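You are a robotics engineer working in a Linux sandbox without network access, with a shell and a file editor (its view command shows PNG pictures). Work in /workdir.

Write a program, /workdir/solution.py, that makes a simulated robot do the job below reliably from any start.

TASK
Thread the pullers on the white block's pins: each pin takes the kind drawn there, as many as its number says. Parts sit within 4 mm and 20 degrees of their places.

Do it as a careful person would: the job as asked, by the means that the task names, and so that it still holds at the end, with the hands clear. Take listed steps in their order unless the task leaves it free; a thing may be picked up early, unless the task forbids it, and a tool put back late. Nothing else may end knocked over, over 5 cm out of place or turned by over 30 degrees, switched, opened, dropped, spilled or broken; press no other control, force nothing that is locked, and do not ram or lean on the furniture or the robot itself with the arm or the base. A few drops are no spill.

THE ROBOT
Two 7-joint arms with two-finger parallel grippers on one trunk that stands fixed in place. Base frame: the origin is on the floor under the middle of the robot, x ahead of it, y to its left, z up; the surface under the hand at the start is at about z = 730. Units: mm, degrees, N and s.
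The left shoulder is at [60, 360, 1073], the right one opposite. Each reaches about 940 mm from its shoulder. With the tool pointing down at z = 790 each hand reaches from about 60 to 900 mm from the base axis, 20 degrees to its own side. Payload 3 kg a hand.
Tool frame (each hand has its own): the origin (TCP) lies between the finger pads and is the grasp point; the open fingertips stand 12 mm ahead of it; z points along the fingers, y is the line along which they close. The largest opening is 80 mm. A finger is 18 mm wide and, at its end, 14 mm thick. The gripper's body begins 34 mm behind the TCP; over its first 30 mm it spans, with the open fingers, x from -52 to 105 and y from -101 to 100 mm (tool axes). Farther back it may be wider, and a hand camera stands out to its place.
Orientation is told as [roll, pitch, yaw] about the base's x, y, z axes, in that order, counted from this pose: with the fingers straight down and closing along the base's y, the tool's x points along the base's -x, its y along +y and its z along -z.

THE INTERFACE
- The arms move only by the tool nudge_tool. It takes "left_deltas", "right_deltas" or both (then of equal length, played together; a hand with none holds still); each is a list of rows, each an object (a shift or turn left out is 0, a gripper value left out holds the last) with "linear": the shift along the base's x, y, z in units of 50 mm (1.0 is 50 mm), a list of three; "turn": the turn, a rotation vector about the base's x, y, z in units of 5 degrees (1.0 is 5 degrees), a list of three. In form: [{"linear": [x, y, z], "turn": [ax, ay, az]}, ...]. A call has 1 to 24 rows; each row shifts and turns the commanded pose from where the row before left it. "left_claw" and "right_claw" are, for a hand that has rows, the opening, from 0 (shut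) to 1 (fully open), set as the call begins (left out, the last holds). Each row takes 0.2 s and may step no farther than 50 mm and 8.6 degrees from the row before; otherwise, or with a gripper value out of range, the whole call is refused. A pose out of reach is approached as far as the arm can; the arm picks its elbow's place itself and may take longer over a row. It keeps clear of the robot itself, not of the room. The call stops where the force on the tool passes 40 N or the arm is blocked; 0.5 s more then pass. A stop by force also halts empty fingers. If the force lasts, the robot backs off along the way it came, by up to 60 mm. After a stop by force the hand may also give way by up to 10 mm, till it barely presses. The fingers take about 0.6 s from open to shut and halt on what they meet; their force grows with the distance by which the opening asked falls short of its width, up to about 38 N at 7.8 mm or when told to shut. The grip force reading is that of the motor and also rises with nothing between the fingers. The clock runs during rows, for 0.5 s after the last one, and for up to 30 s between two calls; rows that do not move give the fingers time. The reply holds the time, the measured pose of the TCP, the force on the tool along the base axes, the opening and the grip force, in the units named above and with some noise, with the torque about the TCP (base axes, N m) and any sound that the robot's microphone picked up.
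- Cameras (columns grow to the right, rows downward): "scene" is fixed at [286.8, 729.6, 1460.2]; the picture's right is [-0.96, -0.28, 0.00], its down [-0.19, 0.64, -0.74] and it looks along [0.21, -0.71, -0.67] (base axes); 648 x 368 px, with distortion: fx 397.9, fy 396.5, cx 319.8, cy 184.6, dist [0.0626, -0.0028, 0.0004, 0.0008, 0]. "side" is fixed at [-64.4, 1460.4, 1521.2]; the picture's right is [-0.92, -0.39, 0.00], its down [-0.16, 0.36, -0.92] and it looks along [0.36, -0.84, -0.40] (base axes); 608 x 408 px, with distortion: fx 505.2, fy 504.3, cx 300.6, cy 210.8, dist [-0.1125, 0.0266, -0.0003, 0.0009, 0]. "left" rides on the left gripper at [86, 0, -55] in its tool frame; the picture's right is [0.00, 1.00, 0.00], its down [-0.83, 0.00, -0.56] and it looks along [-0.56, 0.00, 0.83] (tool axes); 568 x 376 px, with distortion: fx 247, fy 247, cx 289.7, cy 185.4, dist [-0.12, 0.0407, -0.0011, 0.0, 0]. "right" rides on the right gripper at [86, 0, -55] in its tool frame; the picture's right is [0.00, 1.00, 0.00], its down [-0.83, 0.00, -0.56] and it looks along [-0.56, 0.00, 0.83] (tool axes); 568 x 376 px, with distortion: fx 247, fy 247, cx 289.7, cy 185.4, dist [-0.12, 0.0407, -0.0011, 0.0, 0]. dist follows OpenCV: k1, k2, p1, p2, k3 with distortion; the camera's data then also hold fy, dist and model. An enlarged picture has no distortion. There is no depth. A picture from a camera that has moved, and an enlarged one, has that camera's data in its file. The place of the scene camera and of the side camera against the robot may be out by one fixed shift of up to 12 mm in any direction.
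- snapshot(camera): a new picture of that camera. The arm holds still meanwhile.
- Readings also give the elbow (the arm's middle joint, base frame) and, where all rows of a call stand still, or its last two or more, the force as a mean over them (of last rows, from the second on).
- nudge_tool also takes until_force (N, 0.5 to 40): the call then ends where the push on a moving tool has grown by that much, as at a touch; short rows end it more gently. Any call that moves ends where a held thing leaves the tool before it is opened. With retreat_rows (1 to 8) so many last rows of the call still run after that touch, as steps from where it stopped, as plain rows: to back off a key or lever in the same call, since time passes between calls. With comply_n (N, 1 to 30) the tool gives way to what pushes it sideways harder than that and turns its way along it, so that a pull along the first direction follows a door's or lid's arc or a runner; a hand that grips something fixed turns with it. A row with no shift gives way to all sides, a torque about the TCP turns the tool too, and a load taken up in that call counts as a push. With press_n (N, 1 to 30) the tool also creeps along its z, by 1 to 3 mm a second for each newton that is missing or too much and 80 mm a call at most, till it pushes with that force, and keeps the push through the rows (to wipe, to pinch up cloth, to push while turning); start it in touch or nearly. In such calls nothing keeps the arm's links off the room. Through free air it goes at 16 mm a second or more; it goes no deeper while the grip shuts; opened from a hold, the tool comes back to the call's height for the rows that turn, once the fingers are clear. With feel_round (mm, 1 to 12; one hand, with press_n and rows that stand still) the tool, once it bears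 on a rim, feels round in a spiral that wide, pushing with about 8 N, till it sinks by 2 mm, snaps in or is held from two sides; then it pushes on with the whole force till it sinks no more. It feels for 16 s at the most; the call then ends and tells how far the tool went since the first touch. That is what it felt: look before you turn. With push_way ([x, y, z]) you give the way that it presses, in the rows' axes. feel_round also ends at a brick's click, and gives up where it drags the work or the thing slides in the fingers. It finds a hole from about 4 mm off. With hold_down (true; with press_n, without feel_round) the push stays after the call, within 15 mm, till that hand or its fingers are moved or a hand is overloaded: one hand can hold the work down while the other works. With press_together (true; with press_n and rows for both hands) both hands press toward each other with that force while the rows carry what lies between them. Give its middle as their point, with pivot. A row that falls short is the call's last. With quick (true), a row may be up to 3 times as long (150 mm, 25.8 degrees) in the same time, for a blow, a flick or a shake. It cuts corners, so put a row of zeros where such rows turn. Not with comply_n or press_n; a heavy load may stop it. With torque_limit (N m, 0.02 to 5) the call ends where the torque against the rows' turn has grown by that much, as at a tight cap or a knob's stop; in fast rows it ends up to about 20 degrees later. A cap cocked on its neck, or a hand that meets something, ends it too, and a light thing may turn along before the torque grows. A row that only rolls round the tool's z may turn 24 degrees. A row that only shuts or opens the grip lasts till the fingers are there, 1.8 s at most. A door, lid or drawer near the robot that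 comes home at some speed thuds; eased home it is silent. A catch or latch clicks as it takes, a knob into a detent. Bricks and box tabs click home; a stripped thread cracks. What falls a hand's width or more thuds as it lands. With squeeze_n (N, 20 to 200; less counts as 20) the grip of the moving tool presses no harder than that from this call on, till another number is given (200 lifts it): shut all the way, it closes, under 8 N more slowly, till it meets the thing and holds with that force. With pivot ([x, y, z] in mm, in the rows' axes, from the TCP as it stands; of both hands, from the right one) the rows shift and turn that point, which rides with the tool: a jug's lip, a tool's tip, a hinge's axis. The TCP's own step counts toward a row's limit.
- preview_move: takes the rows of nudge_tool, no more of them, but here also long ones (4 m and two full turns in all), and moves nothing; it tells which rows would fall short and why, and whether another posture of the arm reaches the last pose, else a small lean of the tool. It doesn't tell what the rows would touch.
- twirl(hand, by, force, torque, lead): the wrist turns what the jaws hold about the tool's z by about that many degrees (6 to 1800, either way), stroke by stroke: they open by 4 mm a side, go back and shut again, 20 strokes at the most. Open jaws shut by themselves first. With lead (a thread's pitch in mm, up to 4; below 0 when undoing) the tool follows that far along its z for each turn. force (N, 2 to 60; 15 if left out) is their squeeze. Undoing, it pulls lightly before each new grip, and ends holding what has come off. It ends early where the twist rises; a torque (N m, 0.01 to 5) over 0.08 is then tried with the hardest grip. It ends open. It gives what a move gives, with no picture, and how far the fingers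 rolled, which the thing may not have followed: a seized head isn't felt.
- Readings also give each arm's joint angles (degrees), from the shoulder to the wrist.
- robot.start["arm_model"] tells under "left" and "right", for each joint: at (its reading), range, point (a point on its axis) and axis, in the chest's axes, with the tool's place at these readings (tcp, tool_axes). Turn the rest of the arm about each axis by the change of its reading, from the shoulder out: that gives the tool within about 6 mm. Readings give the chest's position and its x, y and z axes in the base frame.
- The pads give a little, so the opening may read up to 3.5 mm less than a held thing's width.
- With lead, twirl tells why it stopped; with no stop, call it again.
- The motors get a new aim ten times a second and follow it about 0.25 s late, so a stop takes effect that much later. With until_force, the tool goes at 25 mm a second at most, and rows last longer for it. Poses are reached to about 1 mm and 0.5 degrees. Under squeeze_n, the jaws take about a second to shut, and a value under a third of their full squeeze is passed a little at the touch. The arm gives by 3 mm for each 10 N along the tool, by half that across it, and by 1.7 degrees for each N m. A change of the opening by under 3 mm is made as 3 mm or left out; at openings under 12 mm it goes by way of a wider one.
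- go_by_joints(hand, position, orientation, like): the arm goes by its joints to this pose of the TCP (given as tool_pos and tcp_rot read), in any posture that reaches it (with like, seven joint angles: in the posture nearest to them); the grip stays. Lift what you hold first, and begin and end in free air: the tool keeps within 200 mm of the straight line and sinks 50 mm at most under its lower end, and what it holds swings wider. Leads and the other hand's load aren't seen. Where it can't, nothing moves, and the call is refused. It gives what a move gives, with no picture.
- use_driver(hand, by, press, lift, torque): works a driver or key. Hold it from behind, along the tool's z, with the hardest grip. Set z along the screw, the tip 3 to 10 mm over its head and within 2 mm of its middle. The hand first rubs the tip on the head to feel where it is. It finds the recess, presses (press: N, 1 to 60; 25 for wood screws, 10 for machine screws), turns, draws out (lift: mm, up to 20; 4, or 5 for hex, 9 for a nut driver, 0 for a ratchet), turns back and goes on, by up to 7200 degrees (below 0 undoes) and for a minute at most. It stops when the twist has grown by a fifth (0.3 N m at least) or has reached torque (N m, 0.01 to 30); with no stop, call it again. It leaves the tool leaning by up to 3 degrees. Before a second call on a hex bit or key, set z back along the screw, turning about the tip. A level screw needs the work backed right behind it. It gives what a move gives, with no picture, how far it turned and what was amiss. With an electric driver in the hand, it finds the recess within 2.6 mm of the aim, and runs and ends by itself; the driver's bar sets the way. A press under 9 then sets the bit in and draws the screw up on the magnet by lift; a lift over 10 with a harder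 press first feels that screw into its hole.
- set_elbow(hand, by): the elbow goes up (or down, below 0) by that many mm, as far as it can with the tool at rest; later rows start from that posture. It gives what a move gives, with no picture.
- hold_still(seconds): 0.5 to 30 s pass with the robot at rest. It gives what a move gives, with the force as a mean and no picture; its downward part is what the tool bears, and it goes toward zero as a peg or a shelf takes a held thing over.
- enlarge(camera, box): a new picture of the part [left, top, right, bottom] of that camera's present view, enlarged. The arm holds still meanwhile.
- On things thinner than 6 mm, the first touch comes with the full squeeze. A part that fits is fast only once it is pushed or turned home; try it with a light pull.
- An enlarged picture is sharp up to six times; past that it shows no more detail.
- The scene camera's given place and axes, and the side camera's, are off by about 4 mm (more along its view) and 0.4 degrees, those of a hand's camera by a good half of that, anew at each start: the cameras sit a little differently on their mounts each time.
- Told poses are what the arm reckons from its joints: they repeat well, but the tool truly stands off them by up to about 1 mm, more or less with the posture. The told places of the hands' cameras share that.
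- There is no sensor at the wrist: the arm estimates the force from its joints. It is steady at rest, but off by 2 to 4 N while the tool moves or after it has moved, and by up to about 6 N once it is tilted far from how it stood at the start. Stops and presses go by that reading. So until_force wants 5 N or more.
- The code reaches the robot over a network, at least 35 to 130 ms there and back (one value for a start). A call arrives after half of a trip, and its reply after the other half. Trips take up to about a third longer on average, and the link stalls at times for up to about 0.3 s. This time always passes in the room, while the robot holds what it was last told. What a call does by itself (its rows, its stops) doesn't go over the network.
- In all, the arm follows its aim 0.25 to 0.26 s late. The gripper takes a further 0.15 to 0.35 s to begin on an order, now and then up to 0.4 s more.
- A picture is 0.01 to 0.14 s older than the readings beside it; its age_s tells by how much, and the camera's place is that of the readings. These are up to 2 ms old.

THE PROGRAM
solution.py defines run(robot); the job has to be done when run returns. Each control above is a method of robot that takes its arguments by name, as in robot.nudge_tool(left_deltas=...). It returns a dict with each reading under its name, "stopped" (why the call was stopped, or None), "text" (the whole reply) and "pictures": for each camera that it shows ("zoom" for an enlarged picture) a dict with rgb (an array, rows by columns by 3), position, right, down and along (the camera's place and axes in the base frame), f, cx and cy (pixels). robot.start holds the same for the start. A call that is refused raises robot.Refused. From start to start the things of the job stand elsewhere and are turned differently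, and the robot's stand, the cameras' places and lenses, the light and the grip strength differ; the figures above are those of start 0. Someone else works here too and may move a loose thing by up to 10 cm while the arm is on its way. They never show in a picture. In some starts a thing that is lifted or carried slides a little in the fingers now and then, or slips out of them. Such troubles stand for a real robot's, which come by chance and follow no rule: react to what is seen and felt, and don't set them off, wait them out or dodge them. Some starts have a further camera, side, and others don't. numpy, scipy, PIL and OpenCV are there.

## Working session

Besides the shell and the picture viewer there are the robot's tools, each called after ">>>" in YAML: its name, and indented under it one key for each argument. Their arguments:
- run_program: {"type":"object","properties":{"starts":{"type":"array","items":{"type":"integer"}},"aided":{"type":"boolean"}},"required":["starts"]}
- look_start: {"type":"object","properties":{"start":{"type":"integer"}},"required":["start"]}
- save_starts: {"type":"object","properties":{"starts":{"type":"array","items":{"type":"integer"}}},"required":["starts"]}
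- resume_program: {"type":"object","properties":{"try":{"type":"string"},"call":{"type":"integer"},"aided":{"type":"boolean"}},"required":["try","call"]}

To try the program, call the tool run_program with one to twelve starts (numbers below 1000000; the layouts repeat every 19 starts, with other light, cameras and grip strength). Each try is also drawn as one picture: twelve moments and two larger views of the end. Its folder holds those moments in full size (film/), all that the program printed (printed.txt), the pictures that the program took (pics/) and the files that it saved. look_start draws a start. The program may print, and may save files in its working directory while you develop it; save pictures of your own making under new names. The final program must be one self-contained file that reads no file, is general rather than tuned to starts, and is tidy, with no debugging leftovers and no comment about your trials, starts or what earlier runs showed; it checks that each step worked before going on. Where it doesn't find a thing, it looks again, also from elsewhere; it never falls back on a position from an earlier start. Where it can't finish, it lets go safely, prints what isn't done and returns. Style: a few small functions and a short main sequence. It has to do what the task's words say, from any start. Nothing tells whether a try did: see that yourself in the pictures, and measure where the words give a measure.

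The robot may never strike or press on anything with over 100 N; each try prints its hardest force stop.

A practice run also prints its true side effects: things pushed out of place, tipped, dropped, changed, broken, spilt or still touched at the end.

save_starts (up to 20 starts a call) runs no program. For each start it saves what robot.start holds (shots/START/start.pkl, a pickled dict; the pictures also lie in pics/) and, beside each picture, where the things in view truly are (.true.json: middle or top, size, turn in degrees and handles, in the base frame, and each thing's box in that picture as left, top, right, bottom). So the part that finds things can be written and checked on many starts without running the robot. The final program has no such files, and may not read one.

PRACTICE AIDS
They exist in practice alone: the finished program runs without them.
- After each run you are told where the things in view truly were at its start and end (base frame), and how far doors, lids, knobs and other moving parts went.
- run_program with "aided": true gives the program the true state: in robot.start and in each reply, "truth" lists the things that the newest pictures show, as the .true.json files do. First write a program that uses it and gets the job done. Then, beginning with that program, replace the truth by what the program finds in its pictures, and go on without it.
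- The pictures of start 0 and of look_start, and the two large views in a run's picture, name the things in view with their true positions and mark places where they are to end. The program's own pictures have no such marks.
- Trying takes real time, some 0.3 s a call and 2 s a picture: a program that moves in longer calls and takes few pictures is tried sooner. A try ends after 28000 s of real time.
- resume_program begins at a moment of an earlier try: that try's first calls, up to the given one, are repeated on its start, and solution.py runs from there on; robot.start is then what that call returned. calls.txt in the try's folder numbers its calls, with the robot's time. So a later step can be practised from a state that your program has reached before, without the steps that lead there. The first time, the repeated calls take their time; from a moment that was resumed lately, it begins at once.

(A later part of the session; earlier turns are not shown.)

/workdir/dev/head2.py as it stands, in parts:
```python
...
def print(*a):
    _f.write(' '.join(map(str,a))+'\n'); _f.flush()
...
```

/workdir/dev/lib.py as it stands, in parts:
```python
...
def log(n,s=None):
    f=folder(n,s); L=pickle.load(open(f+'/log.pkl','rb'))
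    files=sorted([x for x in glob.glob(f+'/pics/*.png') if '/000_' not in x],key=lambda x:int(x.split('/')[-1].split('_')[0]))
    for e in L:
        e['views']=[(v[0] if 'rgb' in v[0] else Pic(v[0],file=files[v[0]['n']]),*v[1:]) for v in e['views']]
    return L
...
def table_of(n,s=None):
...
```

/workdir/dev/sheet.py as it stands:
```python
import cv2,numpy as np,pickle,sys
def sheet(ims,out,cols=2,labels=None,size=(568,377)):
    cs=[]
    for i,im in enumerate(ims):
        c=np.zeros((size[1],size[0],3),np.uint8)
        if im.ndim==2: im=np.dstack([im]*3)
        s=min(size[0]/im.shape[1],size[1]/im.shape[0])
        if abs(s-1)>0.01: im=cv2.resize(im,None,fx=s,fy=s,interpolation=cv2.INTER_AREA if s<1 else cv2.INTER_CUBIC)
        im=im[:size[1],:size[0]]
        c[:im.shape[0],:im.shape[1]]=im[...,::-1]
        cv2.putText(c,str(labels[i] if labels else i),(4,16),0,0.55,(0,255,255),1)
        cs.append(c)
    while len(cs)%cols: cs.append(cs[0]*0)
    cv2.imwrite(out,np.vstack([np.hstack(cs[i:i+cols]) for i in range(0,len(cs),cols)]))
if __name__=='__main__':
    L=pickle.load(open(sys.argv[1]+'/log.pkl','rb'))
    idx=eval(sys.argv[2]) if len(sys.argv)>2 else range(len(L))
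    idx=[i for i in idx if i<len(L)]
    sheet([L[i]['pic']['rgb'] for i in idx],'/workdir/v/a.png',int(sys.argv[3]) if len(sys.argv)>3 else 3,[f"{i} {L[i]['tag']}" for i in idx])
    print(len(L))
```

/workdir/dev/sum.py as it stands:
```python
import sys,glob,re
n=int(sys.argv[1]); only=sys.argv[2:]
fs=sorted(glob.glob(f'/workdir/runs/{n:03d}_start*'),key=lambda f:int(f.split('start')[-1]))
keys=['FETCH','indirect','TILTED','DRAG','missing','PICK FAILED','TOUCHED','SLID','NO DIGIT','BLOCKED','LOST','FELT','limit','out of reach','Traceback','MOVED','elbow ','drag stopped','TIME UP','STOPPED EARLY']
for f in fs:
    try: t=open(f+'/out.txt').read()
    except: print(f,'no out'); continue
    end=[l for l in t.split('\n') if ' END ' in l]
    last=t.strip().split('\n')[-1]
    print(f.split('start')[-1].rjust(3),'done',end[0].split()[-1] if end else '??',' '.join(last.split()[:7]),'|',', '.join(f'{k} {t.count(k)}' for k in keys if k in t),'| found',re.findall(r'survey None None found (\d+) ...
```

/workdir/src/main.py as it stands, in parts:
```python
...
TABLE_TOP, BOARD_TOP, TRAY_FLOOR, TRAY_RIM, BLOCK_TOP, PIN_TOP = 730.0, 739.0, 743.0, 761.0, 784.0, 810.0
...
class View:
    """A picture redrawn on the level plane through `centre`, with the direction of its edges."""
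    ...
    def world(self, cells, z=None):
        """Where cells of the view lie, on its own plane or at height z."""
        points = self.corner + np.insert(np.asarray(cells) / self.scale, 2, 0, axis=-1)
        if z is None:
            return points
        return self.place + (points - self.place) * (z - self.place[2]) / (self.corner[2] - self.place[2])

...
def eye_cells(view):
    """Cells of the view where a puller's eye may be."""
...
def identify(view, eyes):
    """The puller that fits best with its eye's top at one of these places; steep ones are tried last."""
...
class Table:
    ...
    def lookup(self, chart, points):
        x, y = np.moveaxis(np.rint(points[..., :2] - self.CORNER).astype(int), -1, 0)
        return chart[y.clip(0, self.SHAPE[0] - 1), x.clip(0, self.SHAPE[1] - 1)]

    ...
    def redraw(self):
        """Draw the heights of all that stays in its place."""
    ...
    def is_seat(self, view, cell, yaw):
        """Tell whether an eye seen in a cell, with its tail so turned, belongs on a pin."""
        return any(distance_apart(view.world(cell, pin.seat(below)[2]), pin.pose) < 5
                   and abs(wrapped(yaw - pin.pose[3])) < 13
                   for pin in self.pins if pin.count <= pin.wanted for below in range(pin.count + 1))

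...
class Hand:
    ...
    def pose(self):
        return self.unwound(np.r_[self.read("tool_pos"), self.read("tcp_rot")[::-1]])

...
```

```bash
cd /workdir; python3 dev/sum.py 20 | sed 's/out of reach [0-9]*, elbow  [0-9]*//'; cat runs/020_start*/printed.txt; grep -h "passed its limit" runs/020_start*/out.txt | cut -c1-100,190-330; grep "seated" runs/020_start*/out.txt | awk '{v=$NF; gsub("]","",v); if (v>3.5||v<-3.5) print}' | cut -c1-200
```

```text
210 done 20 871 1355.7 cpu 75.41 elbows -465.10 421.00 | FETCH 34, indirect 11, TILTED 2, DRAG 3, TOUCHED 3, limit 1,  | found ['20']
212 done 20 889 1351.6 cpu 78.08 elbows -444.00 391.10 | FETCH 37, indirect 9, TILTED 2, DRAG 5, missing 3, TOUCHED 1, limit 1,  | found ['20']
213 done 20 754 1140.8 cpu 60.26 elbows -404.00 489.20 | FETCH 28, indirect 8, TILTED 3, TOUCHED 2, limit 2,  | found ['20']
214 done 20 703 1046.3 cpu 58.82 elbows -469.20 395.90 | FETCH 25, indirect 5, TILTED 3,  | found ['20']
215 done 20 872 1306.7 cpu 94.37 elbows -424.90 455.00 | FETCH 32, indirect 10, TILTED 4, missing 2, TOUCHED 1,  | found ['20', '3']
217 done 20 933 1380.8 cpu 82.72 elbows -446.90 394.10 | FETCH 38, indirect 14, TILTED 7, DRAG 3, missing 1, PICK FAILED 3,  | found ['20']
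218 done 20 800 1215.4 cpu 69.21 elbows -483.90 421.00 | FETCH 31, indirect 8, TILTED 4, DRAG 4,  | found ['20']
219 done 20 1026 1604.6 cpu 121.35 elbows -448.10 393.20 | FETCH 38, indirect 12, TILTED 5, DRAG 1, missing 4, PICK FAILED 1, TOUCHED 2, limit 1,  | found ['20', '3', '3']
220 done 20 831 1229.8 cpu 85.24 elbows -478.00 377.00 | FETCH 35, indirect 9, TILTED 2, DRAG 1, missing 4, limit 1,  | found ['22']
222 done 20 712 1089.5 cpu 60.58 elbows -414.00 451.00 | FETCH 25, indirect 5,  | found ['20']
224 done 20 906 1387.8 cpu 82.74 elbows -409.90 428.10 | FETCH 37, indirect 10, TILTED 2, DRAG 6, missing 1, limit 4, , drag stopped 2 | found ['20']
226 done 20 898 1363.1 cpu 76.04 elbows -420.00 450.00 | FETCH 36, indirect 13, TILTED 2, DRAG 3, limit 4, , drag stopped 2 | found ['20']
 519  817.1     ! nudge_tool stopped in row 9 (right hand): the force on the tool passed its limit a [432.1, -358.9, 755.4] [0.0, 0.0, 30.4] [-16.2, 20.8, 8.0, 155.6, -36.5, 4.7, -2.8]
 596  929.2     ! nudge_tool stopped in row 1 (left hand): the force on the tool passed its limit at[641.5, -146.4, 796.3] [0.0, -0.3, -89.2] [35.3, 62.4, 9.3, 61.9, -9.7, 56.2, -44.2]
 592  897.8     ! nudge_tool stopped in row 1 (right hand): the force on the tool passed its limit a [529.1, -294.5, 755.8] [-0.1, 0.1, -95.5] [22.1, 27.7, -10.7, 139.0, 20.4, 14.7, 88.4]
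 621  940.2     ! nudge_tool stopped in row 1 (right hand): the force on the tool passed its limit a [723.4, -202.8, 755.9] [0.0, 0.3, -98.2] [26.2, 50.7, -14.5, 92.5, 18.3, 39.0, 100.7]
 293  457.9     ! nudge_tool stopped in row 1 (left hand): the force on the tool passed its limit at[581.8, 36.3, 796.5] [-0.1, 0.1, -90.6] [19.7, 36.2, 12.1, 111.8, -13.1, 33.5, -50.2]
 530  790.6     ! nudge_tool stopped in row 1 (right hand): the force on the tool passed its limit a [513.7, -93.8, 751.8] [0.2, -0.2, 15.0] [28.0, 32.1, 2.0, 129.5, -3.0, 18.1, 17.5]
 191  305.0     ! nudge_tool stopped in row 6 (right hand): the force on the tool passed its limit a [472.5, -123.7, 747.1] [-0.1, 0.0, -9.9] [40.2, 29.0, -7.5, 138.5, 15.8, 13.2, 28.1]
 191  305.0    drag stopped [0.7 2.7 0.2 0.1 0.1 0.0] stopped in row 6 (right hand): the force on th
 452  705.8     ! nudge_tool stopped in row 6 (left hand): the force on the tool passed its limit at[471.8, 408.9, 748.0] [0.0, -3.8, -170.0] [-11.1, 24.0, 3.0, 147.7, -5.3, 12.1, -173.0]
 452  705.8    drag stopped [0.3 3.3 -0.1 -0.2 0.3 0.2] stopped in row 6 (left hand): the force on t
 697 1056.7     ! nudge_tool stopped in row 6 (right hand): the force on the tool passed its limit a [482.6, -366.2, 760.8] [-0.2, -3.7, -79.6] [23.8, 23.9, -18.0, 148.7, 22.5, 9.2, 64.7]
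 697 1056.7    drag stopped [48.2 7.2 0.2 0.2 0.3 -0.2] stopped in row 6 (right hand): the force on 
 698 1059.3     ! nudge_tool stopped in row 11 (right hand): the force on the tool passed its limit e [499.0, -364.4, 760.7] [-0.2, -3.7, -79.6] [24.2, 25.3, -18.5, 145.7, 22.1, 10.9, 65.3]
 698 1059.3    drag stopped [64.6 9.0 0.1 0.2 0.3 -0.2] stopped in row 11 (right hand): the force on
runs/020_start210/out.txt: 122  202.8   #7 seated ribbed [480.6 -199.0 784.0 -89.9 0.0 0.0] score 0.61 off [0.0 0.2 -0.1]
runs/020_start210/out.txt: 145  238.1   #12 seated ribbed [481.1 -199.1 789.0 -90.8 0.0 0.0] score 0.53 off [0.6 -0.2 -1.0]
runs/020_start210/out.txt: 261  404.8   #32 seated ribbed [481.9 -107.5 789.0 -90.0 0.0 0.0] score 0.52 off [1.2 -0.1 -0.0]
runs/020_start210/out.txt: 424  658.5   #59 seated teardrop [540.8 -17.1 784.0 -90.3 0.0 0.0] score 0.64 off [1.1 -0.4 -0.5]
runs/020_start210/out.txt: 699 1093.2   #108 seated long [598.2 -106.8 784.0 -90.6 0.0 0.0] score 0.68 off [0.6 0.9 -0.5]
runs/020_start210/out.txt: 766 1192.4   #121 seated long [598.5 -107.9 794.0 -91.7 0.0 0.0] score 0.69 off [0.7 -0.2 -1.6]
runs/020_start210/out.txt: 816 1269.6   #129 seated long [598.7 -17.4 784.0 -90.4 0.0 0.0] score 0.65 off [0.5 -0.3 -0.3]
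runs/020_start212/out.txt: 117  196.4   #7 seated ribbed [581.8 -149.3 784.0 -90.5 0.0 0.0] score 0.54 off [0.4 -0.2 -0.7]
runs/020_start212/out.txt: 438  694.6   #65 seated ribbed [582.8 -56.6 784.0 -90.7 0.0 0.0] score 0.53 off [-0.1 0.6 -0.0]
runs/020_start212/out.txt: 599  932.9   #95 seated teardrop [641.8 -149.4 784.0 -90.4 0.0 0.0] score 0.68 off [0.6 0.3 -0.5]
runs/020_start212/out.txt: 644 1001.8   #102 seated teardrop [639.6 -148.5 789.0 -90.3 0.0 0.0] score 0.59 off [-0.0 1.0 -0.4]
runs/020_start212/out.txt: 695 1075.1   #112 seated long [698.1 -148.1 784.0 -91.2 0.0 0.0] score 0.63 off [0.4 1.7 -1.3]
runs/020_start212/out.txt: 745 1147.2   #120 seated long [698.2 -56.9 784.0 -91.2 0.0 0.0] score 0.62 off [0.6 0.4 -1.5]
runs/020_start212/out.txt: 768 1177.0   #125 seated long [697.7 -57.6 789.0 -89.9 0.0 0.0] score 0.64 off [-0.2 -0.2 -0.2]
runs/020_start212/out.txt: 820 1250.8   #135 seated long [698.6 35.0 784.0 -90.0 0.0 0.0] score 0.62 off [-0.7 0.6 -0.2]
runs/020_start212/out.txt: 848 1293.3   #140 seated long [698.9 33.8 789.0 -90.1 0.0 0.0] score 0.66 off [-0.1 -0.8 -0.3]
runs/020_start212/out.txt: 874 1329.8   #145 seated ribbed [581.5 -57.6 789.0 -91.3 0.0 0.0] score 0.49 off [0.4 -0.9 -0.7]
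runs/020_start213/out.txt: 158  258.7   #15 seated ribbed [581.4 -0.5 789.0 -90.0 0.0 0.0] score 0.51 off [0.2 1.3 -0.2]
runs/020_start213/out.txt: 182  292.2   #20 seated ribbed [580.8 -3.1 794.0 -90.4 0.0 0.0] score 0.54 off [-0.6 -1.4 -0.6]
runs/020_start213/out.txt: 229  357.6   #28 seated ribbed [582.2 90.1 784.0 -90.0 0.0 0.0] score 0.60 off [1.1 -0.3 -0.1]
runs/020_start213/out.txt: 442  679.2   #67 seated teardrop [640.6 181.5 789.0 -90.1 0.0 0.0] score 0.64 off [0.2 -0.4 -0.4]
runs/020_start213/out.txt: 482  737.0   #75 seated teardrop [640.8 88.8 784.0 -90.5 0.0 0.0] score 0.59 off [0.9 -1.1 -0.5]
runs/020_start213/out.txt: 606  920.1   #97 seated long [698.1 -3.2 784.0 -90.1 0.0 0.0] score 0.71 off [0.6 -0.9 -0.2]
runs/020_start213/out.txt: 737 1117.3   #122 seated long [699.1 181.6 789.0 -89.8 0.0 0.0] score 0.65 off [1.1 -0.6 -0.0]
runs/020_start214/out.txt: 138  229.5   #10 seated ribbed [531.6 -101.4 784.0 -90.8 0.0 0.0] score 0.63 off [0.5 -0.9 -1.0]
runs/020_start214/out.txt: 184  302.4   #18 seated ribbed [531.1 -101.3 789.0 -89.9 0.0 0.0] score 0.57 off [0.1 -0.8 -0.1]
runs/020_start214/out.txt: 233  372.3   #26 seated ribbed [531.1 -101.3 794.0 -90.5 0.0 0.0] score 0.54 off [0.0 -0.8 -0.7]
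runs/020_start214/out.txt: 259  407.7   #31 seated ribbed [531.0 -10.5 784.0 -91.2 0.0 0.0] score 0.60 off [0.2 -1.8 -0.4]
runs/020_start214/out.txt: 328  515.5   #43 seated ribbed [532.8 83.0 789.0 -90.6 0.0 0.0] score 0.43 off [-0.2 -0.5 -0.6]
runs/020_start214/out.txt: 444  673.4   #66 seated teardrop [590.3 82.4 789.0 -89.8 0.0 0.0] score 0.55 off [-0.1 -0.3 -0.0]
runs/020_start214/out.txt: 464  701.9   #71 seated teardrop [591.0 -9.5 784.0 -90.6 0.0 0.0] score 0.55 off [0.7 -0.2 -0.9]
runs/020_start214/out.txt: 538  804.3   #86 seated teardrop [589.2 -101.7 794.0 -90.5 0.0 0.0] score 0.64 off [0.1 -0.7 -0.5]
runs/020_start214/out.txt: 594  890.5   #96 seated long [647.4 -8.6 784.0 -90.4 0.0 0.0] score 0.66 off [0.3 0.0 -0.7]
runs/020_start214/out.txt: 619  923.1   #101 seated long [647.1 -8.6 789.0 -90.6 0.0 0.0] score 0.60 off [0.3 0.3 -0.9]
runs/020_start214/out.txt: 641  951.6   #106 seated long [646.5 -9.2 794.0 -89.9 0.0 0.0] score 0.66 off [-0.2 -0.4 -0.2]
runs/020_start214/out.txt: 670  994.6   #111 seated long [649.2 81.6 784.0 -90.0 0.0 0.0] score 0.57 off [0.5 -0.9 -0.3]
runs/020_start215/out.txt: 161  263.9   #12 seated ribbed [532.8 -50.7 784.0 -90.5 0.0 0.0] score 0.56 off [0.4 -1.0 -0.5]
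runs/020_start215/out.txt: 181  292.6   #17 seated ribbed [532.6 -49.9 789.0 -90.1 0.0 0.0] score 0.48 off [0.1 -0.1 -0.1]
runs/020_start215/out.txt: 254  392.2   #30 seated ribbed [531.9 41.9 784.0 -90.2 0.0 0.0] score 0.57 off [0.3 -0.3 -0.2]
runs/020_start215/out.txt: 419  629.6   #58 seated ribbed [532.4 41.0 789.0 -90.4 0.0 0.0] score 0.47 off [0.7 -0.0 -0.4]
runs/020_start215/out.txt: 461  693.8   #66 seated teardrop [592.3 132.7 784.0 -90.9 0.0 0.0] score 0.71 off [1.3 -0.2 -0.4]
runs/020_start215/out.txt: 482  725.3   #71 seated teardrop [591.6 132.4 789.0 -90.5 0.0 0.0] score 0.70 off [0.6 -0.4 -0.0]
runs/020_start215/out.txt: 508  760.8   #76 seated teardrop [591.5 40.9 784.0 -90.1 0.0 0.0] score 0.68 off [0.3 0.7 -0.5]
runs/020_start215/out.txt: 549  824.0   #84 seated teardrop [592.2 -51.6 784.0 -92.2 0.0 0.0] score 0.72 off [0.4 0.1 -0.7]
runs/020_start215/out.txt: 646  963.7   #102 seated long [649.2 -51.2 784.0 -90.2 0.0 0.0] score 0.71 off [-0.3 -0.5 -0.3]
runs/020_start215/out.txt: 722 1067.5   #118 seated long [649.5 41.9 794.0 -90.5 0.0 0.0] score 0.64 off [0.5 0.4 -0.6]
runs/020_start215/out.txt: 772 1141.8   #126 seated long [649.2 132.8 784.0 -90.1 0.0 0.0] score 0.69 off [0.0 0.4 -0.3]
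runs/020_start217/out.txt: 180  274.5   #15 seated ribbed [532.6 -101.7 784.0 -90.5 0.0 0.0] score 0.56 off [0.3 -1.0 -0.5]
runs/020_start217/out.txt: 203  306.7   #20 seated ribbed [532.7 -101.5 789.0 -90.0 0.0 0.0] score 0.51 off [0.6 -0.6 -0.0]
runs/020_start217/out.txt: 227  341.1   #25 seated ribbed [533.0 -102.2 794.0 -90.6 0.0 0.0] score 0.55 off [0.9 -1.3 -0.6]
runs/020_start217/out.txt: 324  487.2   #40 seated ribbed [532.9 83.1 784.0 -90.5 0.0 0.0] score 0.57 off [0.3 0.1 -0.5]
runs/020_start217/out.txt: 390  578.4   #53 seated ribbed [532.2 83.1 794.0 -90.4 0.0 0.0] score 0.45 off [-0.4 0.2 -0.4]
runs/020_start217/out.txt: 504  746.0   #77 seated teardrop [591.1 83.1 789.0 -90.0 0.0 0.0] score 0.66 off [0.7 -0.0 -0.3]
runs/020_start217/out.txt: 545  809.3   #84 seated teardrop [590.8 -10.3 784.0 -90.8 0.0 0.0] score 0.60 off [0.5 -0.7 -0.5]
runs/020_start217/out.txt: 734 1080.2   #117 seated long [648.8 -10.9 784.0 -90.4 0.0 0.0] score 0.68 off [-0.1 -1.4 -0.4]
runs/020_start217/out.txt: 756 1108.7   #122 seated long [649.2 -10.6 789.0 -90.0 0.0 0.0] score 0.70 off [0.1 -1.1 -0.1]
runs/020_start217/out.txt: 804 1175.7   #130 seated long [649.4 -9.4 794.0 -90.2 0.0 0.0] score 0.67 off [0.4 -0.0 -0.2]
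runs/020_start217/out.txt: 923 1364.8   #151 seated long [647.8 82.2 789.0 -89.7 0.0 0.0] score 0.66 off [-0.0 -0.5 -0.1]
runs/020_start218/out.txt: 109  181.3   #7 seated ribbed [633.1 -203.1 784.0 -91.2 0.0 0.0] score 0.59 off [0.2 -0.6 -1.2]
runs/020_start218/out.txt: 132  213.4   #13 seated ribbed [633.1 -202.4 789.0 -90.0 0.0 0.0] score 0.58 off [0.5 -0.4 -0.0]
runs/020_start218/out.txt: 156  248.7   #18 seated ribbed [632.7 -201.5 794.0 -90.8 0.0 0.0] score 0.58 off [0.3 -0.1 -0.8]
runs/020_start218/out.txt: 201  315.1   #26 seated ribbed [632.9 -111.0 784.0 -91.2 0.0 0.0] score 0.59 off [0.5 -0.8 -0.7]
runs/020_start218/out.txt: 276  434.3   #39 seated ribbed [632.5 -109.5 789.0 -90.8 0.0 0.0] score 0.49 off [-0.0 0.1 -0.3]
runs/020_start218/out.txt: 472  715.6   #76 seated teardrop [690.6 -202.6 784.0 -90.1 0.0 0.0] score 0.70 off [0.2 -0.4 -0.3]
runs/020_start218/out.txt: 614  932.1   #101 seated teardrop [691.8 -110.8 784.0 -90.6 0.0 0.0] score 0.68 off [0.5 -0.7 -0.4]
runs/020_start218/out.txt: 637  967.9   #106 seated long [749.4 -203.5 784.0 -90.3 0.0 0.0] score 0.62 off [0.7 -0.8 -0.2]
runs/020_start218/out.txt: 681 1033.0   #116 seated long [749.5 -110.5 789.0 -90.1 0.0 0.0] score 0.67 off [0.4 0.3 -0.0]
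runs/020_start219/out.txt: 162  255.8   #15 seated ribbed [583.3 -150.8 789.0 -90.7 0.0 0.0] score 0.54 off [-0.3 -1.0 -0.7]
runs/020_start219/out.txt: 183  283.4   #20 seated ribbed [584.1 -148.9 794.0 -91.0 0.0 0.0] score 0.56 off [0.9 -0.2 -1.0]
runs/020_start219/out.txt: 296  461.3   #38 seated ribbed [582.6 31.4 784.0 -90.0 0.0 0.0] score 0.56 off [0.1 -0.7 -0.0]
runs/020_start219/out.txt: 444  677.2   #65 seated teardrop [640.5 30.7 784.0 -91.1 0.0 0.0] score 0.61 off [-0.1 -0.8 -0.7]
runs/020_start219/out.txt: 726 1118.9   #113 seated long [700.3 -59.0 784.0 -90.9 0.0 0.0] score 0.67 off [0.8 -1.0 -1.0]
runs/020_start219/out.txt: 753 1160.5   #118 seated long [700.3 -59.1 789.0 -90.3 0.0 0.0] score 0.70 off [0.6 -0.6 -0.4]
runs/020_start219/out.txt: 774 1188.3   #123 seated long [700.1 -58.4 794.0 -89.9 0.0 0.0] score 0.68 off [0.8 0.0 -0.0]
runs/020_start219/out.txt: 822 1266.4   #130 seated long [699.1 31.4 784.0 -90.3 0.0 0.0] score 0.63 off [1.0 -0.6 -0.7]
runs/020_start220/out.txt: 181  288.6   #20 seated ribbed [611.8 -150.1 789.0 -90.3 0.0 0.0] score 0.60 off [0.5 -0.4 -0.3]
runs/020_start220/out.txt: 205  321.9   #25 seated ribbed [612.0 -150.8 794.0 -90.9 0.0 0.0] score 0.62 off [0.9 -1.3 -0.9]
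runs/020_start220/out.txt: 250  387.5   #32 seated ribbed [610.9 -59.2 784.0 -90.0 0.0 0.0] score 0.64 off [0.3 -1.5 -0.1]
runs/020_start220/out.txt: 472  704.1   #69 seated teardrop [670.2 31.8 784.0 -91.9 0.0 0.0] score 0.61 off [0.1 -0.6 -0.6]
runs/020_start220/out.txt: 495  735.9   #74 seated teardrop [670.6 32.0 789.0 -91.7 0.0 0.0] score 0.62 off [0.6 -0.6 -0.4]
runs/020_start220/out.txt: 518  771.6   #79 seated teardrop [670.2 -60.3 784.0 -90.0 0.0 0.0] score 0.58 off [0.4 -1.0 -0.1]
runs/020_start220/out.txt: 658  975.9   #104 seated long [727.6 -149.9 784.0 -90.0 0.0 0.0] score 0.74 off [0.3 0.2 -0.3]
runs/020_start220/out.txt: 686 1017.1   #109 seated long [727.1 -58.9 784.0 -89.8 0.0 0.0] score 0.71 off [-0.0 -0.8 -0.1]
runs/020_start220/out.txt: 728 1078.8   #119 seated long [727.6 -57.6 794.0 -90.0 0.0 0.0] score 0.65 off [0.8 0.4 -0.3]
runs/020_start220/out.txt: 817 1203.4   #142 seated long [728.6 33.0 789.0 -90.1 0.0 0.0] score 0.66 off [0.8 -0.3 -0.5]
runs/020_start222/out.txt: 119  192.9   #7 seated ribbed [530.9 -47.5 784.0 -90.7 0.0 0.0] score 0.52 off [0.2 0.4 -0.7]
runs/020_start222/out.txt: 186  290.4   #19 seated ribbed [531.3 -47.3 794.0 -90.3 0.0 0.0] score 0.48 off [0.5 0.2 -0.3]
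runs/020_start222/out.txt: 257  406.2   #28 seated ribbed [531.0 43.3 784.0 -90.2 0.0 0.0] score 0.52 off [0.3 -0.2 -0.2]
runs/020_start222/out.txt: 286  452.1   #33 seated ribbed [531.2 44.3 789.0 -90.0 0.0 0.0] score 0.47 off [0.2 1.1 -0.0]
runs/020_start222/out.txt: 336  527.2   #43 seated ribbed [533.1 132.9 789.0 -90.5 0.0 0.0] score 0.51 off [0.1 0.2 -0.5]
runs/020_start222/out.txt: 376  585.8   #51 seated ribbed [533.5 133.1 794.0 -90.3 0.0 0.0] score 0.50 off [0.4 0.2 -0.3]
runs/020_start222/out.txt: 402  626.6   #56 seated teardrop [590.8 132.9 784.0 -90.3 0.0 0.0] score 0.68 off [0.2 0.2 -0.6]
runs/020_start222/out.txt: 425  660.7   #61 seated teardrop [590.3 132.4 789.0 -90.1 0.0 0.0] score 0.66 off [-0.3 -0.5 -0.4]
runs/020_start222/out.txt: 451  699.6   #66 seated teardrop [590.8 40.1 784.0 -89.8 0.0 0.0] score 0.62 off [0.2 -0.7 -0.2]
runs/020_start222/out.txt: 645  982.5   #104 seated long [646.6 41.9 794.0 -90.4 0.0 0.0] score 0.68 off [-0.5 -1.2 -0.6]
runs/020_start222/out.txt: 672 1026.5   #109 seated long [648.9 133.5 784.0 -90.1 0.0 0.0] score 0.66 off [0.3 0.8 -0.7]
runs/020_start222/out.txt: 698 1066.2   #114 seated long [648.1 132.8 789.0 -89.5 0.0 0.0] score 0.70 off [-0.4 0.1 -0.1]
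runs/020_start224/out.txt: 163  266.2   #17 seated ribbed [630.7 -51.3 789.0 -90.0 0.0 0.0] score 0.54 off [0.8 0.4 -0.0]
runs/020_start224/out.txt: 233  366.2   #30 seated ribbed [630.3 -51.4 794.0 -90.9 0.0 0.0] score 0.58 off [0.0 0.1 -0.9]
runs/020_start224/out.txt: 508  792.0   #78 seated teardrop [690.8 133.4 784.0 -89.0 0.0 0.0] score 0.67 off [0.9 0.3 -0.0]
runs/020_start224/out.txt: 557  864.5   #88 seated teardrop [689.9 42.3 784.0 -90.4 0.0 0.0] score 0.65 off [-0.4 1.4 -0.2]
runs/020_start224/out.txt: 601  929.3   #95 seated teardrop [690.1 -50.6 784.0 -91.3 0.0 0.0] score 0.66 off [-0.9 0.3 -0.3]
runs/020_start224/out.txt: 625  966.5   #100 seated teardrop [689.7 -52.1 789.0 -91.4 0.0 0.0] score 0.68 off [0.9 0.0 -0.4]
runs/020_start224/out.txt: 701 1078.0   #112 seated long [745.5 -52.5 784.0 -89.8 0.0 0.0] score 0.70 off [-0.3 -0.1 -0.1]
runs/020_start224/out.txt: 746 1144.5   #119 seated long [748.5 132.1 784.0 -89.8 0.0 0.0] score 0.67 off [0.2 -1.1 -0.0]
runs/020_start226/out.txt: 392  609.8   #52 seated ribbed [534.0 132.2 794.0 -90.7 0.0 0.0] score 0.45 off [1.3 -0.6 -0.6]
runs/020_start226/out.txt: 523  799.0   #76 seated teardrop [591.0 130.9 789.0 -90.0 0.0 0.0] score 0.61 off [-0.1 -0.3 -0.2]
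runs/020_start226/out.txt: 581  885.3   #88 seated teardrop [592.3 -52.4 784.0 -91.2 0.0 0.0] score 0.65 off [0.7 -0.5 -0.3]
runs/020_start226/out.txt: 671 1015.1   #103 seated teardrop [590.9 -50.5 794.0 -91.0 0.0 0.0] score 0.65 off [-0.1 0.2 -0.2]
runs/020_start226/out.txt: 766 1163.7   #120 seated long [649.5 41.2 784.0 -90.3 0.0 0.0] score 0.69 off [1.1 -0.6 -0.3]
runs/020_start226/out.txt: 794 1206.5   #125 seated long [648.9 40.5 789.0 -91.0 0.0 0.0] score 0.71 off [0.3 -0.9 -0.9]
runs/020_start226/out.txt: 885 1342.0   #142 seated long [649.1 130.8 789.0 -90.0 0.0 0.0] score 0.64 off [0.0 -1.4 -0.3]
```

```bash
cd /workdir; for s in 219 215; do echo == $s; grep -v "elbow\|pin \|digit\|held\| over \|threading\|seated\|shut\|hover\|set down" runs/020_start$s/out.txt | awk '/survey/{n++} {print}' | grep -B3 -A7 "missing\|survey None None found 3" | grep -v "found .* 0\.[5-9]" | cut -c1-170 | head -75; done
```

```text
== 219
 859 1325.4   #136 follow None [640.5 -75.9 0.0 -0.2 0.0 0.0] agreeing 9 by [0.5 1.0 -0.1]
 861 1327.4   #137 end None None left 0
 863 1330.2   #138 end None None left 1
 898 1377.3   #139 survey None None found 3
 898 1377.3    found ribbed [642.4 22.8 781.3] [88.0 24.7 -3.0] 0.33
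 898 1377.3    found long [575.8 -223.1 737.1] [4.5 11.9 -39.7] 0.39
 898 1377.3    found ribbed [700.9 4.0 788.7] [91.7 -7.7 -36.9] 0.34
 898 1377.3 FETCH ribbed [700.9 4.0 788.7] try 1 left
 901 1390.9   #140 missing ribbed [702.8 -9.6 784.8 91.7 -7.7 -36.9]
 904 1394.0   #141 follow None [639.9 -77.3 0.0 0.0 0.0 0.0] agreeing 9 by [-0.2 -0.4 0.0]
 906 1396.0   #142 around None None found False
 906 1396.0 FETCH ribbed [642.4 22.8 781.3] try 1 left
 909 1401.3   #143 above ribbed [640.6 9.9 794.0 88.2 0.0 0.0] score 0.25 ground 26.00
 911 1403.6   #144 inspect ribbed [639.6 7.7 793.4 90.7 33.5 18.9] score 0.23 floor 794.00 flat 0.21 off 0.76 chose TILTED
 914 1406.3   #145 follow None [639.9 -77.4 0.0 -0.0 0.0 0.0] agreeing 9 by [-0.2 -0.5 0.0]
 916 1408.2   #146 around None None found False
 925 1428.0   #147 follow None [641.4 -75.8 0.0 -0.0 0.0 0.0] agreeing 9 by [1.4 1.1 0.0]
 927 1430.7   #148 end None None left 2
 929 1433.5   #149 end None None left 2
 970 1499.0   #150 survey None None found 3
 970 1499.0    found long [575.8 -223.1 737.1] [4.5 11.9 -39.7] 0.39
 970 1499.0    found ribbed [641.4 -70.2 780.6] [89.1 25.7 -6.5] 0.36
 970 1499.0    found teardrop [691.3 -188.2 803.9] [92.0 -10.4 38.0] 0.35
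 970 1499.0 FETCH ribbed [641.4 -70.2 780.6] try 1 right
 977 1519.8   #151 missing ribbed [641.4 -83.9 784.4 89.1 25.7 -6.5]
 982 1528.1   #152 follow None [640.3 -75.9 0.0 -0.0 0.0 0.0] agreeing 9 by [0.3 1.0 -0.0]
 984 1529.8   #153 around None None found True
 984 1529.8 FETCH ribbed [696.2 0.4 801.9] try 2 left
 991 1547.6   #154 missing ribbed [694.8 -13.6 799.6 89.5 -0.5 30.0]
 997 1556.1   #155 follow None [639.8 -77.0 0.0 -0.0 0.0 0.0] agreeing 9 by [-0.2 -0.1 0.0]
1000 1558.9   #156 around None None found False
1000 1558.9 FETCH teardrop [691.3 -188.2 803.9] try 1 right
1007 1576.5   #157 missing teardrop [690.2 -200.7 799.6 92.0 -10.4 38.0]
1012 1585.5   #158 follow None [641.6 -76.0 0.0 0.2 0.0 0.0] agreeing 9 by [1.5 0.9 0.2]
1014 1587.4   #159 around None None found False
1017 1589.8   #160 follow None [640.8 -75.8 0.0 -0.0 0.0 0.0] agreeing 9 by [0.8 1.1 0.0]
1020 1592.6   #161 end None None left 1
1023 1596.1   #162 end None None left 1
1023 1596.1 END [(3, 3), (3, 3), (1, 1), (2, 2), (3, 3), (1, 1), (2, 2), (3, 3), (2, 2)] 20
== 215
 804 1187.0   #132 follow None [591.2 24.5 0.0 -0.0 0.0 0.0] agreeing 9 by [0.2 -0.1 -0.0]
 807 1190.0   #133 end None None left 2
 809 1193.5   #134 end None None left 2
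 850 1261.9   #135 survey None None found 3
 850 1261.9    found ribbed [604.7 -147.5 743.0] [174.7 -6.1 -2.4] 0.35
 850 1261.9    found ribbed [650.3 104.8 788.3] [90.5 -8.6 -34.5] 0.36
 850 1261.9 FETCH ribbed [650.3 104.8 788.3] try 1 left
 852 1275.4   #136 missing ribbed [651.9 91.3 784.2 90.5 -8.6 -34.5]
 855 1278.4   #137 follow None [590.6 24.6 0.0 -0.0 0.0 0.0] agreeing 9 by [-0.4 0.0 -0.0]
 857 1280.3   #138 around None None found False
 857 1280.3 FETCH teardrop [542.2 24.8 791.1] try 1 left
 859 1284.3   #139 missing teardrop [543.1 11.7 789.6 85.3 0.6 -49.7]
 862 1288.0   #140 follow None [590.4 24.9 0.0 0.0 0.0 0.0] agreeing 9 by [-0.6 0.3 -0.0]
 864 1290.4   #141 around None None found False
 867 1295.6   #142 follow None [590.5 24.6 0.0 0.0 0.0 0.0] agreeing 9 by [-0.6 -0.0 -0.0]
 869 1297.5   #143 end None None left 1
 871 1301.8   #144 end None None left 1
 871 1301.8 END [(3, 3), (3, 3), (1, 1), (2, 2), (3, 3), (1, 1), (2, 2), (2, 2), (3, 3)] 20
```

```bash
cd /workdir; export OMP_NUM_THREADS=1; cat > /tmp/t14.py <<'EOF'
import sys,time; sys.path.insert(0,'/workdir/dev')
from lib import *
Q=[];seatq=[]
for n in map(int,sys.argv[1:]):
  for f in sorted(glob.glob(f'runs/{n:03d}_start*')):
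    s=int(f.split('start')[-1]); L=log(n,s); t,h=table_of(n,s)
    for p in t.pins: p.count=p.wanted
    t.redraw()
    for e in [e for e in L if e['tag']=='end'][-2:]:
        v=View(*e['views'][0])
        for cell in eye_cells(v):
            floor=next(z for z in (BLOCK_TOP,TRAY_FLOOR,BOARD_TOP,TABLE_TOP) if z<=t.lookup(t.heights,v.world(cell,z+5)))
            if floor!=BLOCK_TOP: continue
            p=identify(v,[v.world(cell,floor+5*k) for k in range(1,5)])
            if t.is_seat(v,cell,p.pose[3]): seatq.append(p.quality)
            else: Q.append((round(float(p.quality),2),s,p.kind,(p.pose-np.r_[t.block[:2],0,0,0,0]).round().tolist()))
Q.sort(reverse=True); print(len(Q),*Q[:8],sep='\n'); print('seated',len(seatq),np.percentile(seatq,[0,5,25,50]))
EOF
(timeout 560 python3 /tmp/t14.py 19 > /tmp/a.txt 2>&1 &); timeout 560 python3 /tmp/t14.py 20; sleep 15; cat /tmp/a.txt
```

```text
99
(0.31, 217, 'ribbed', [-53.0, -16.0, 799.0, 98.0, -9.0, 4.0])
(0.3, 224, 'ribbed', [-53.0, -16.0, 800.0, 97.0, -11.0, 20.0])
(0.3, 222, 'ribbed', [-53.0, -14.0, 795.0, 96.0, -13.0, 15.0])
(0.3, 214, 'teardrop', [-57.0, 76.0, 784.0, 97.0, 14.0, -2.0])
(0.29, 219, 'ribbed', [-51.0, -14.0, 799.0, 98.0, -8.0, 10.0])
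(0.29, 213, 'ribbed', [1.0, -9.0, 784.0, 88.0, 19.0, -15.0])
(0.28, 224, 'ribbed', [59.0, -28.0, 789.0, 88.0, 8.0, -11.0])
(0.28, 220, 'ribbed', [-56.0, -16.0, 790.0, 102.0, -1.0, 24.0])
seated 147 [0.2  0.31 0.4  0.48]
103
(0.44, 121, 'teardrop', [4.0, -79.0, 789.0, 254.0, -29.0, 33.0])
(0.31, 132, 'ribbed', [62.0, -29.0, 790.0, 88.0, 9.0, -33.0])
(0.3, 135, 'ribbed', [55.0, -122.0, 789.0, 83.0, 14.0, -1.0])
(0.3, 130, 'ribbed', [56.0, -28.0, 800.0, 84.0, 34.0, 34.0])
(0.29, 137, 'ribbed', [-53.0, -14.0, 800.0, 99.0, -10.0, 16.0])
(0.28, 133, 'ribbed', [1.0, 83.0, 784.0, 87.0, 23.0, -3.0])
(0.28, 131, 'ribbed', [1.0, 83.0, 785.0, 91.0, 26.0, 5.0])
(0.28, 131, 'ribbed', [1.0, -11.0, 784.0, 94.0, 22.0, 8.0])
seated 143 [0.28 0.33 0.41 0.47]
```

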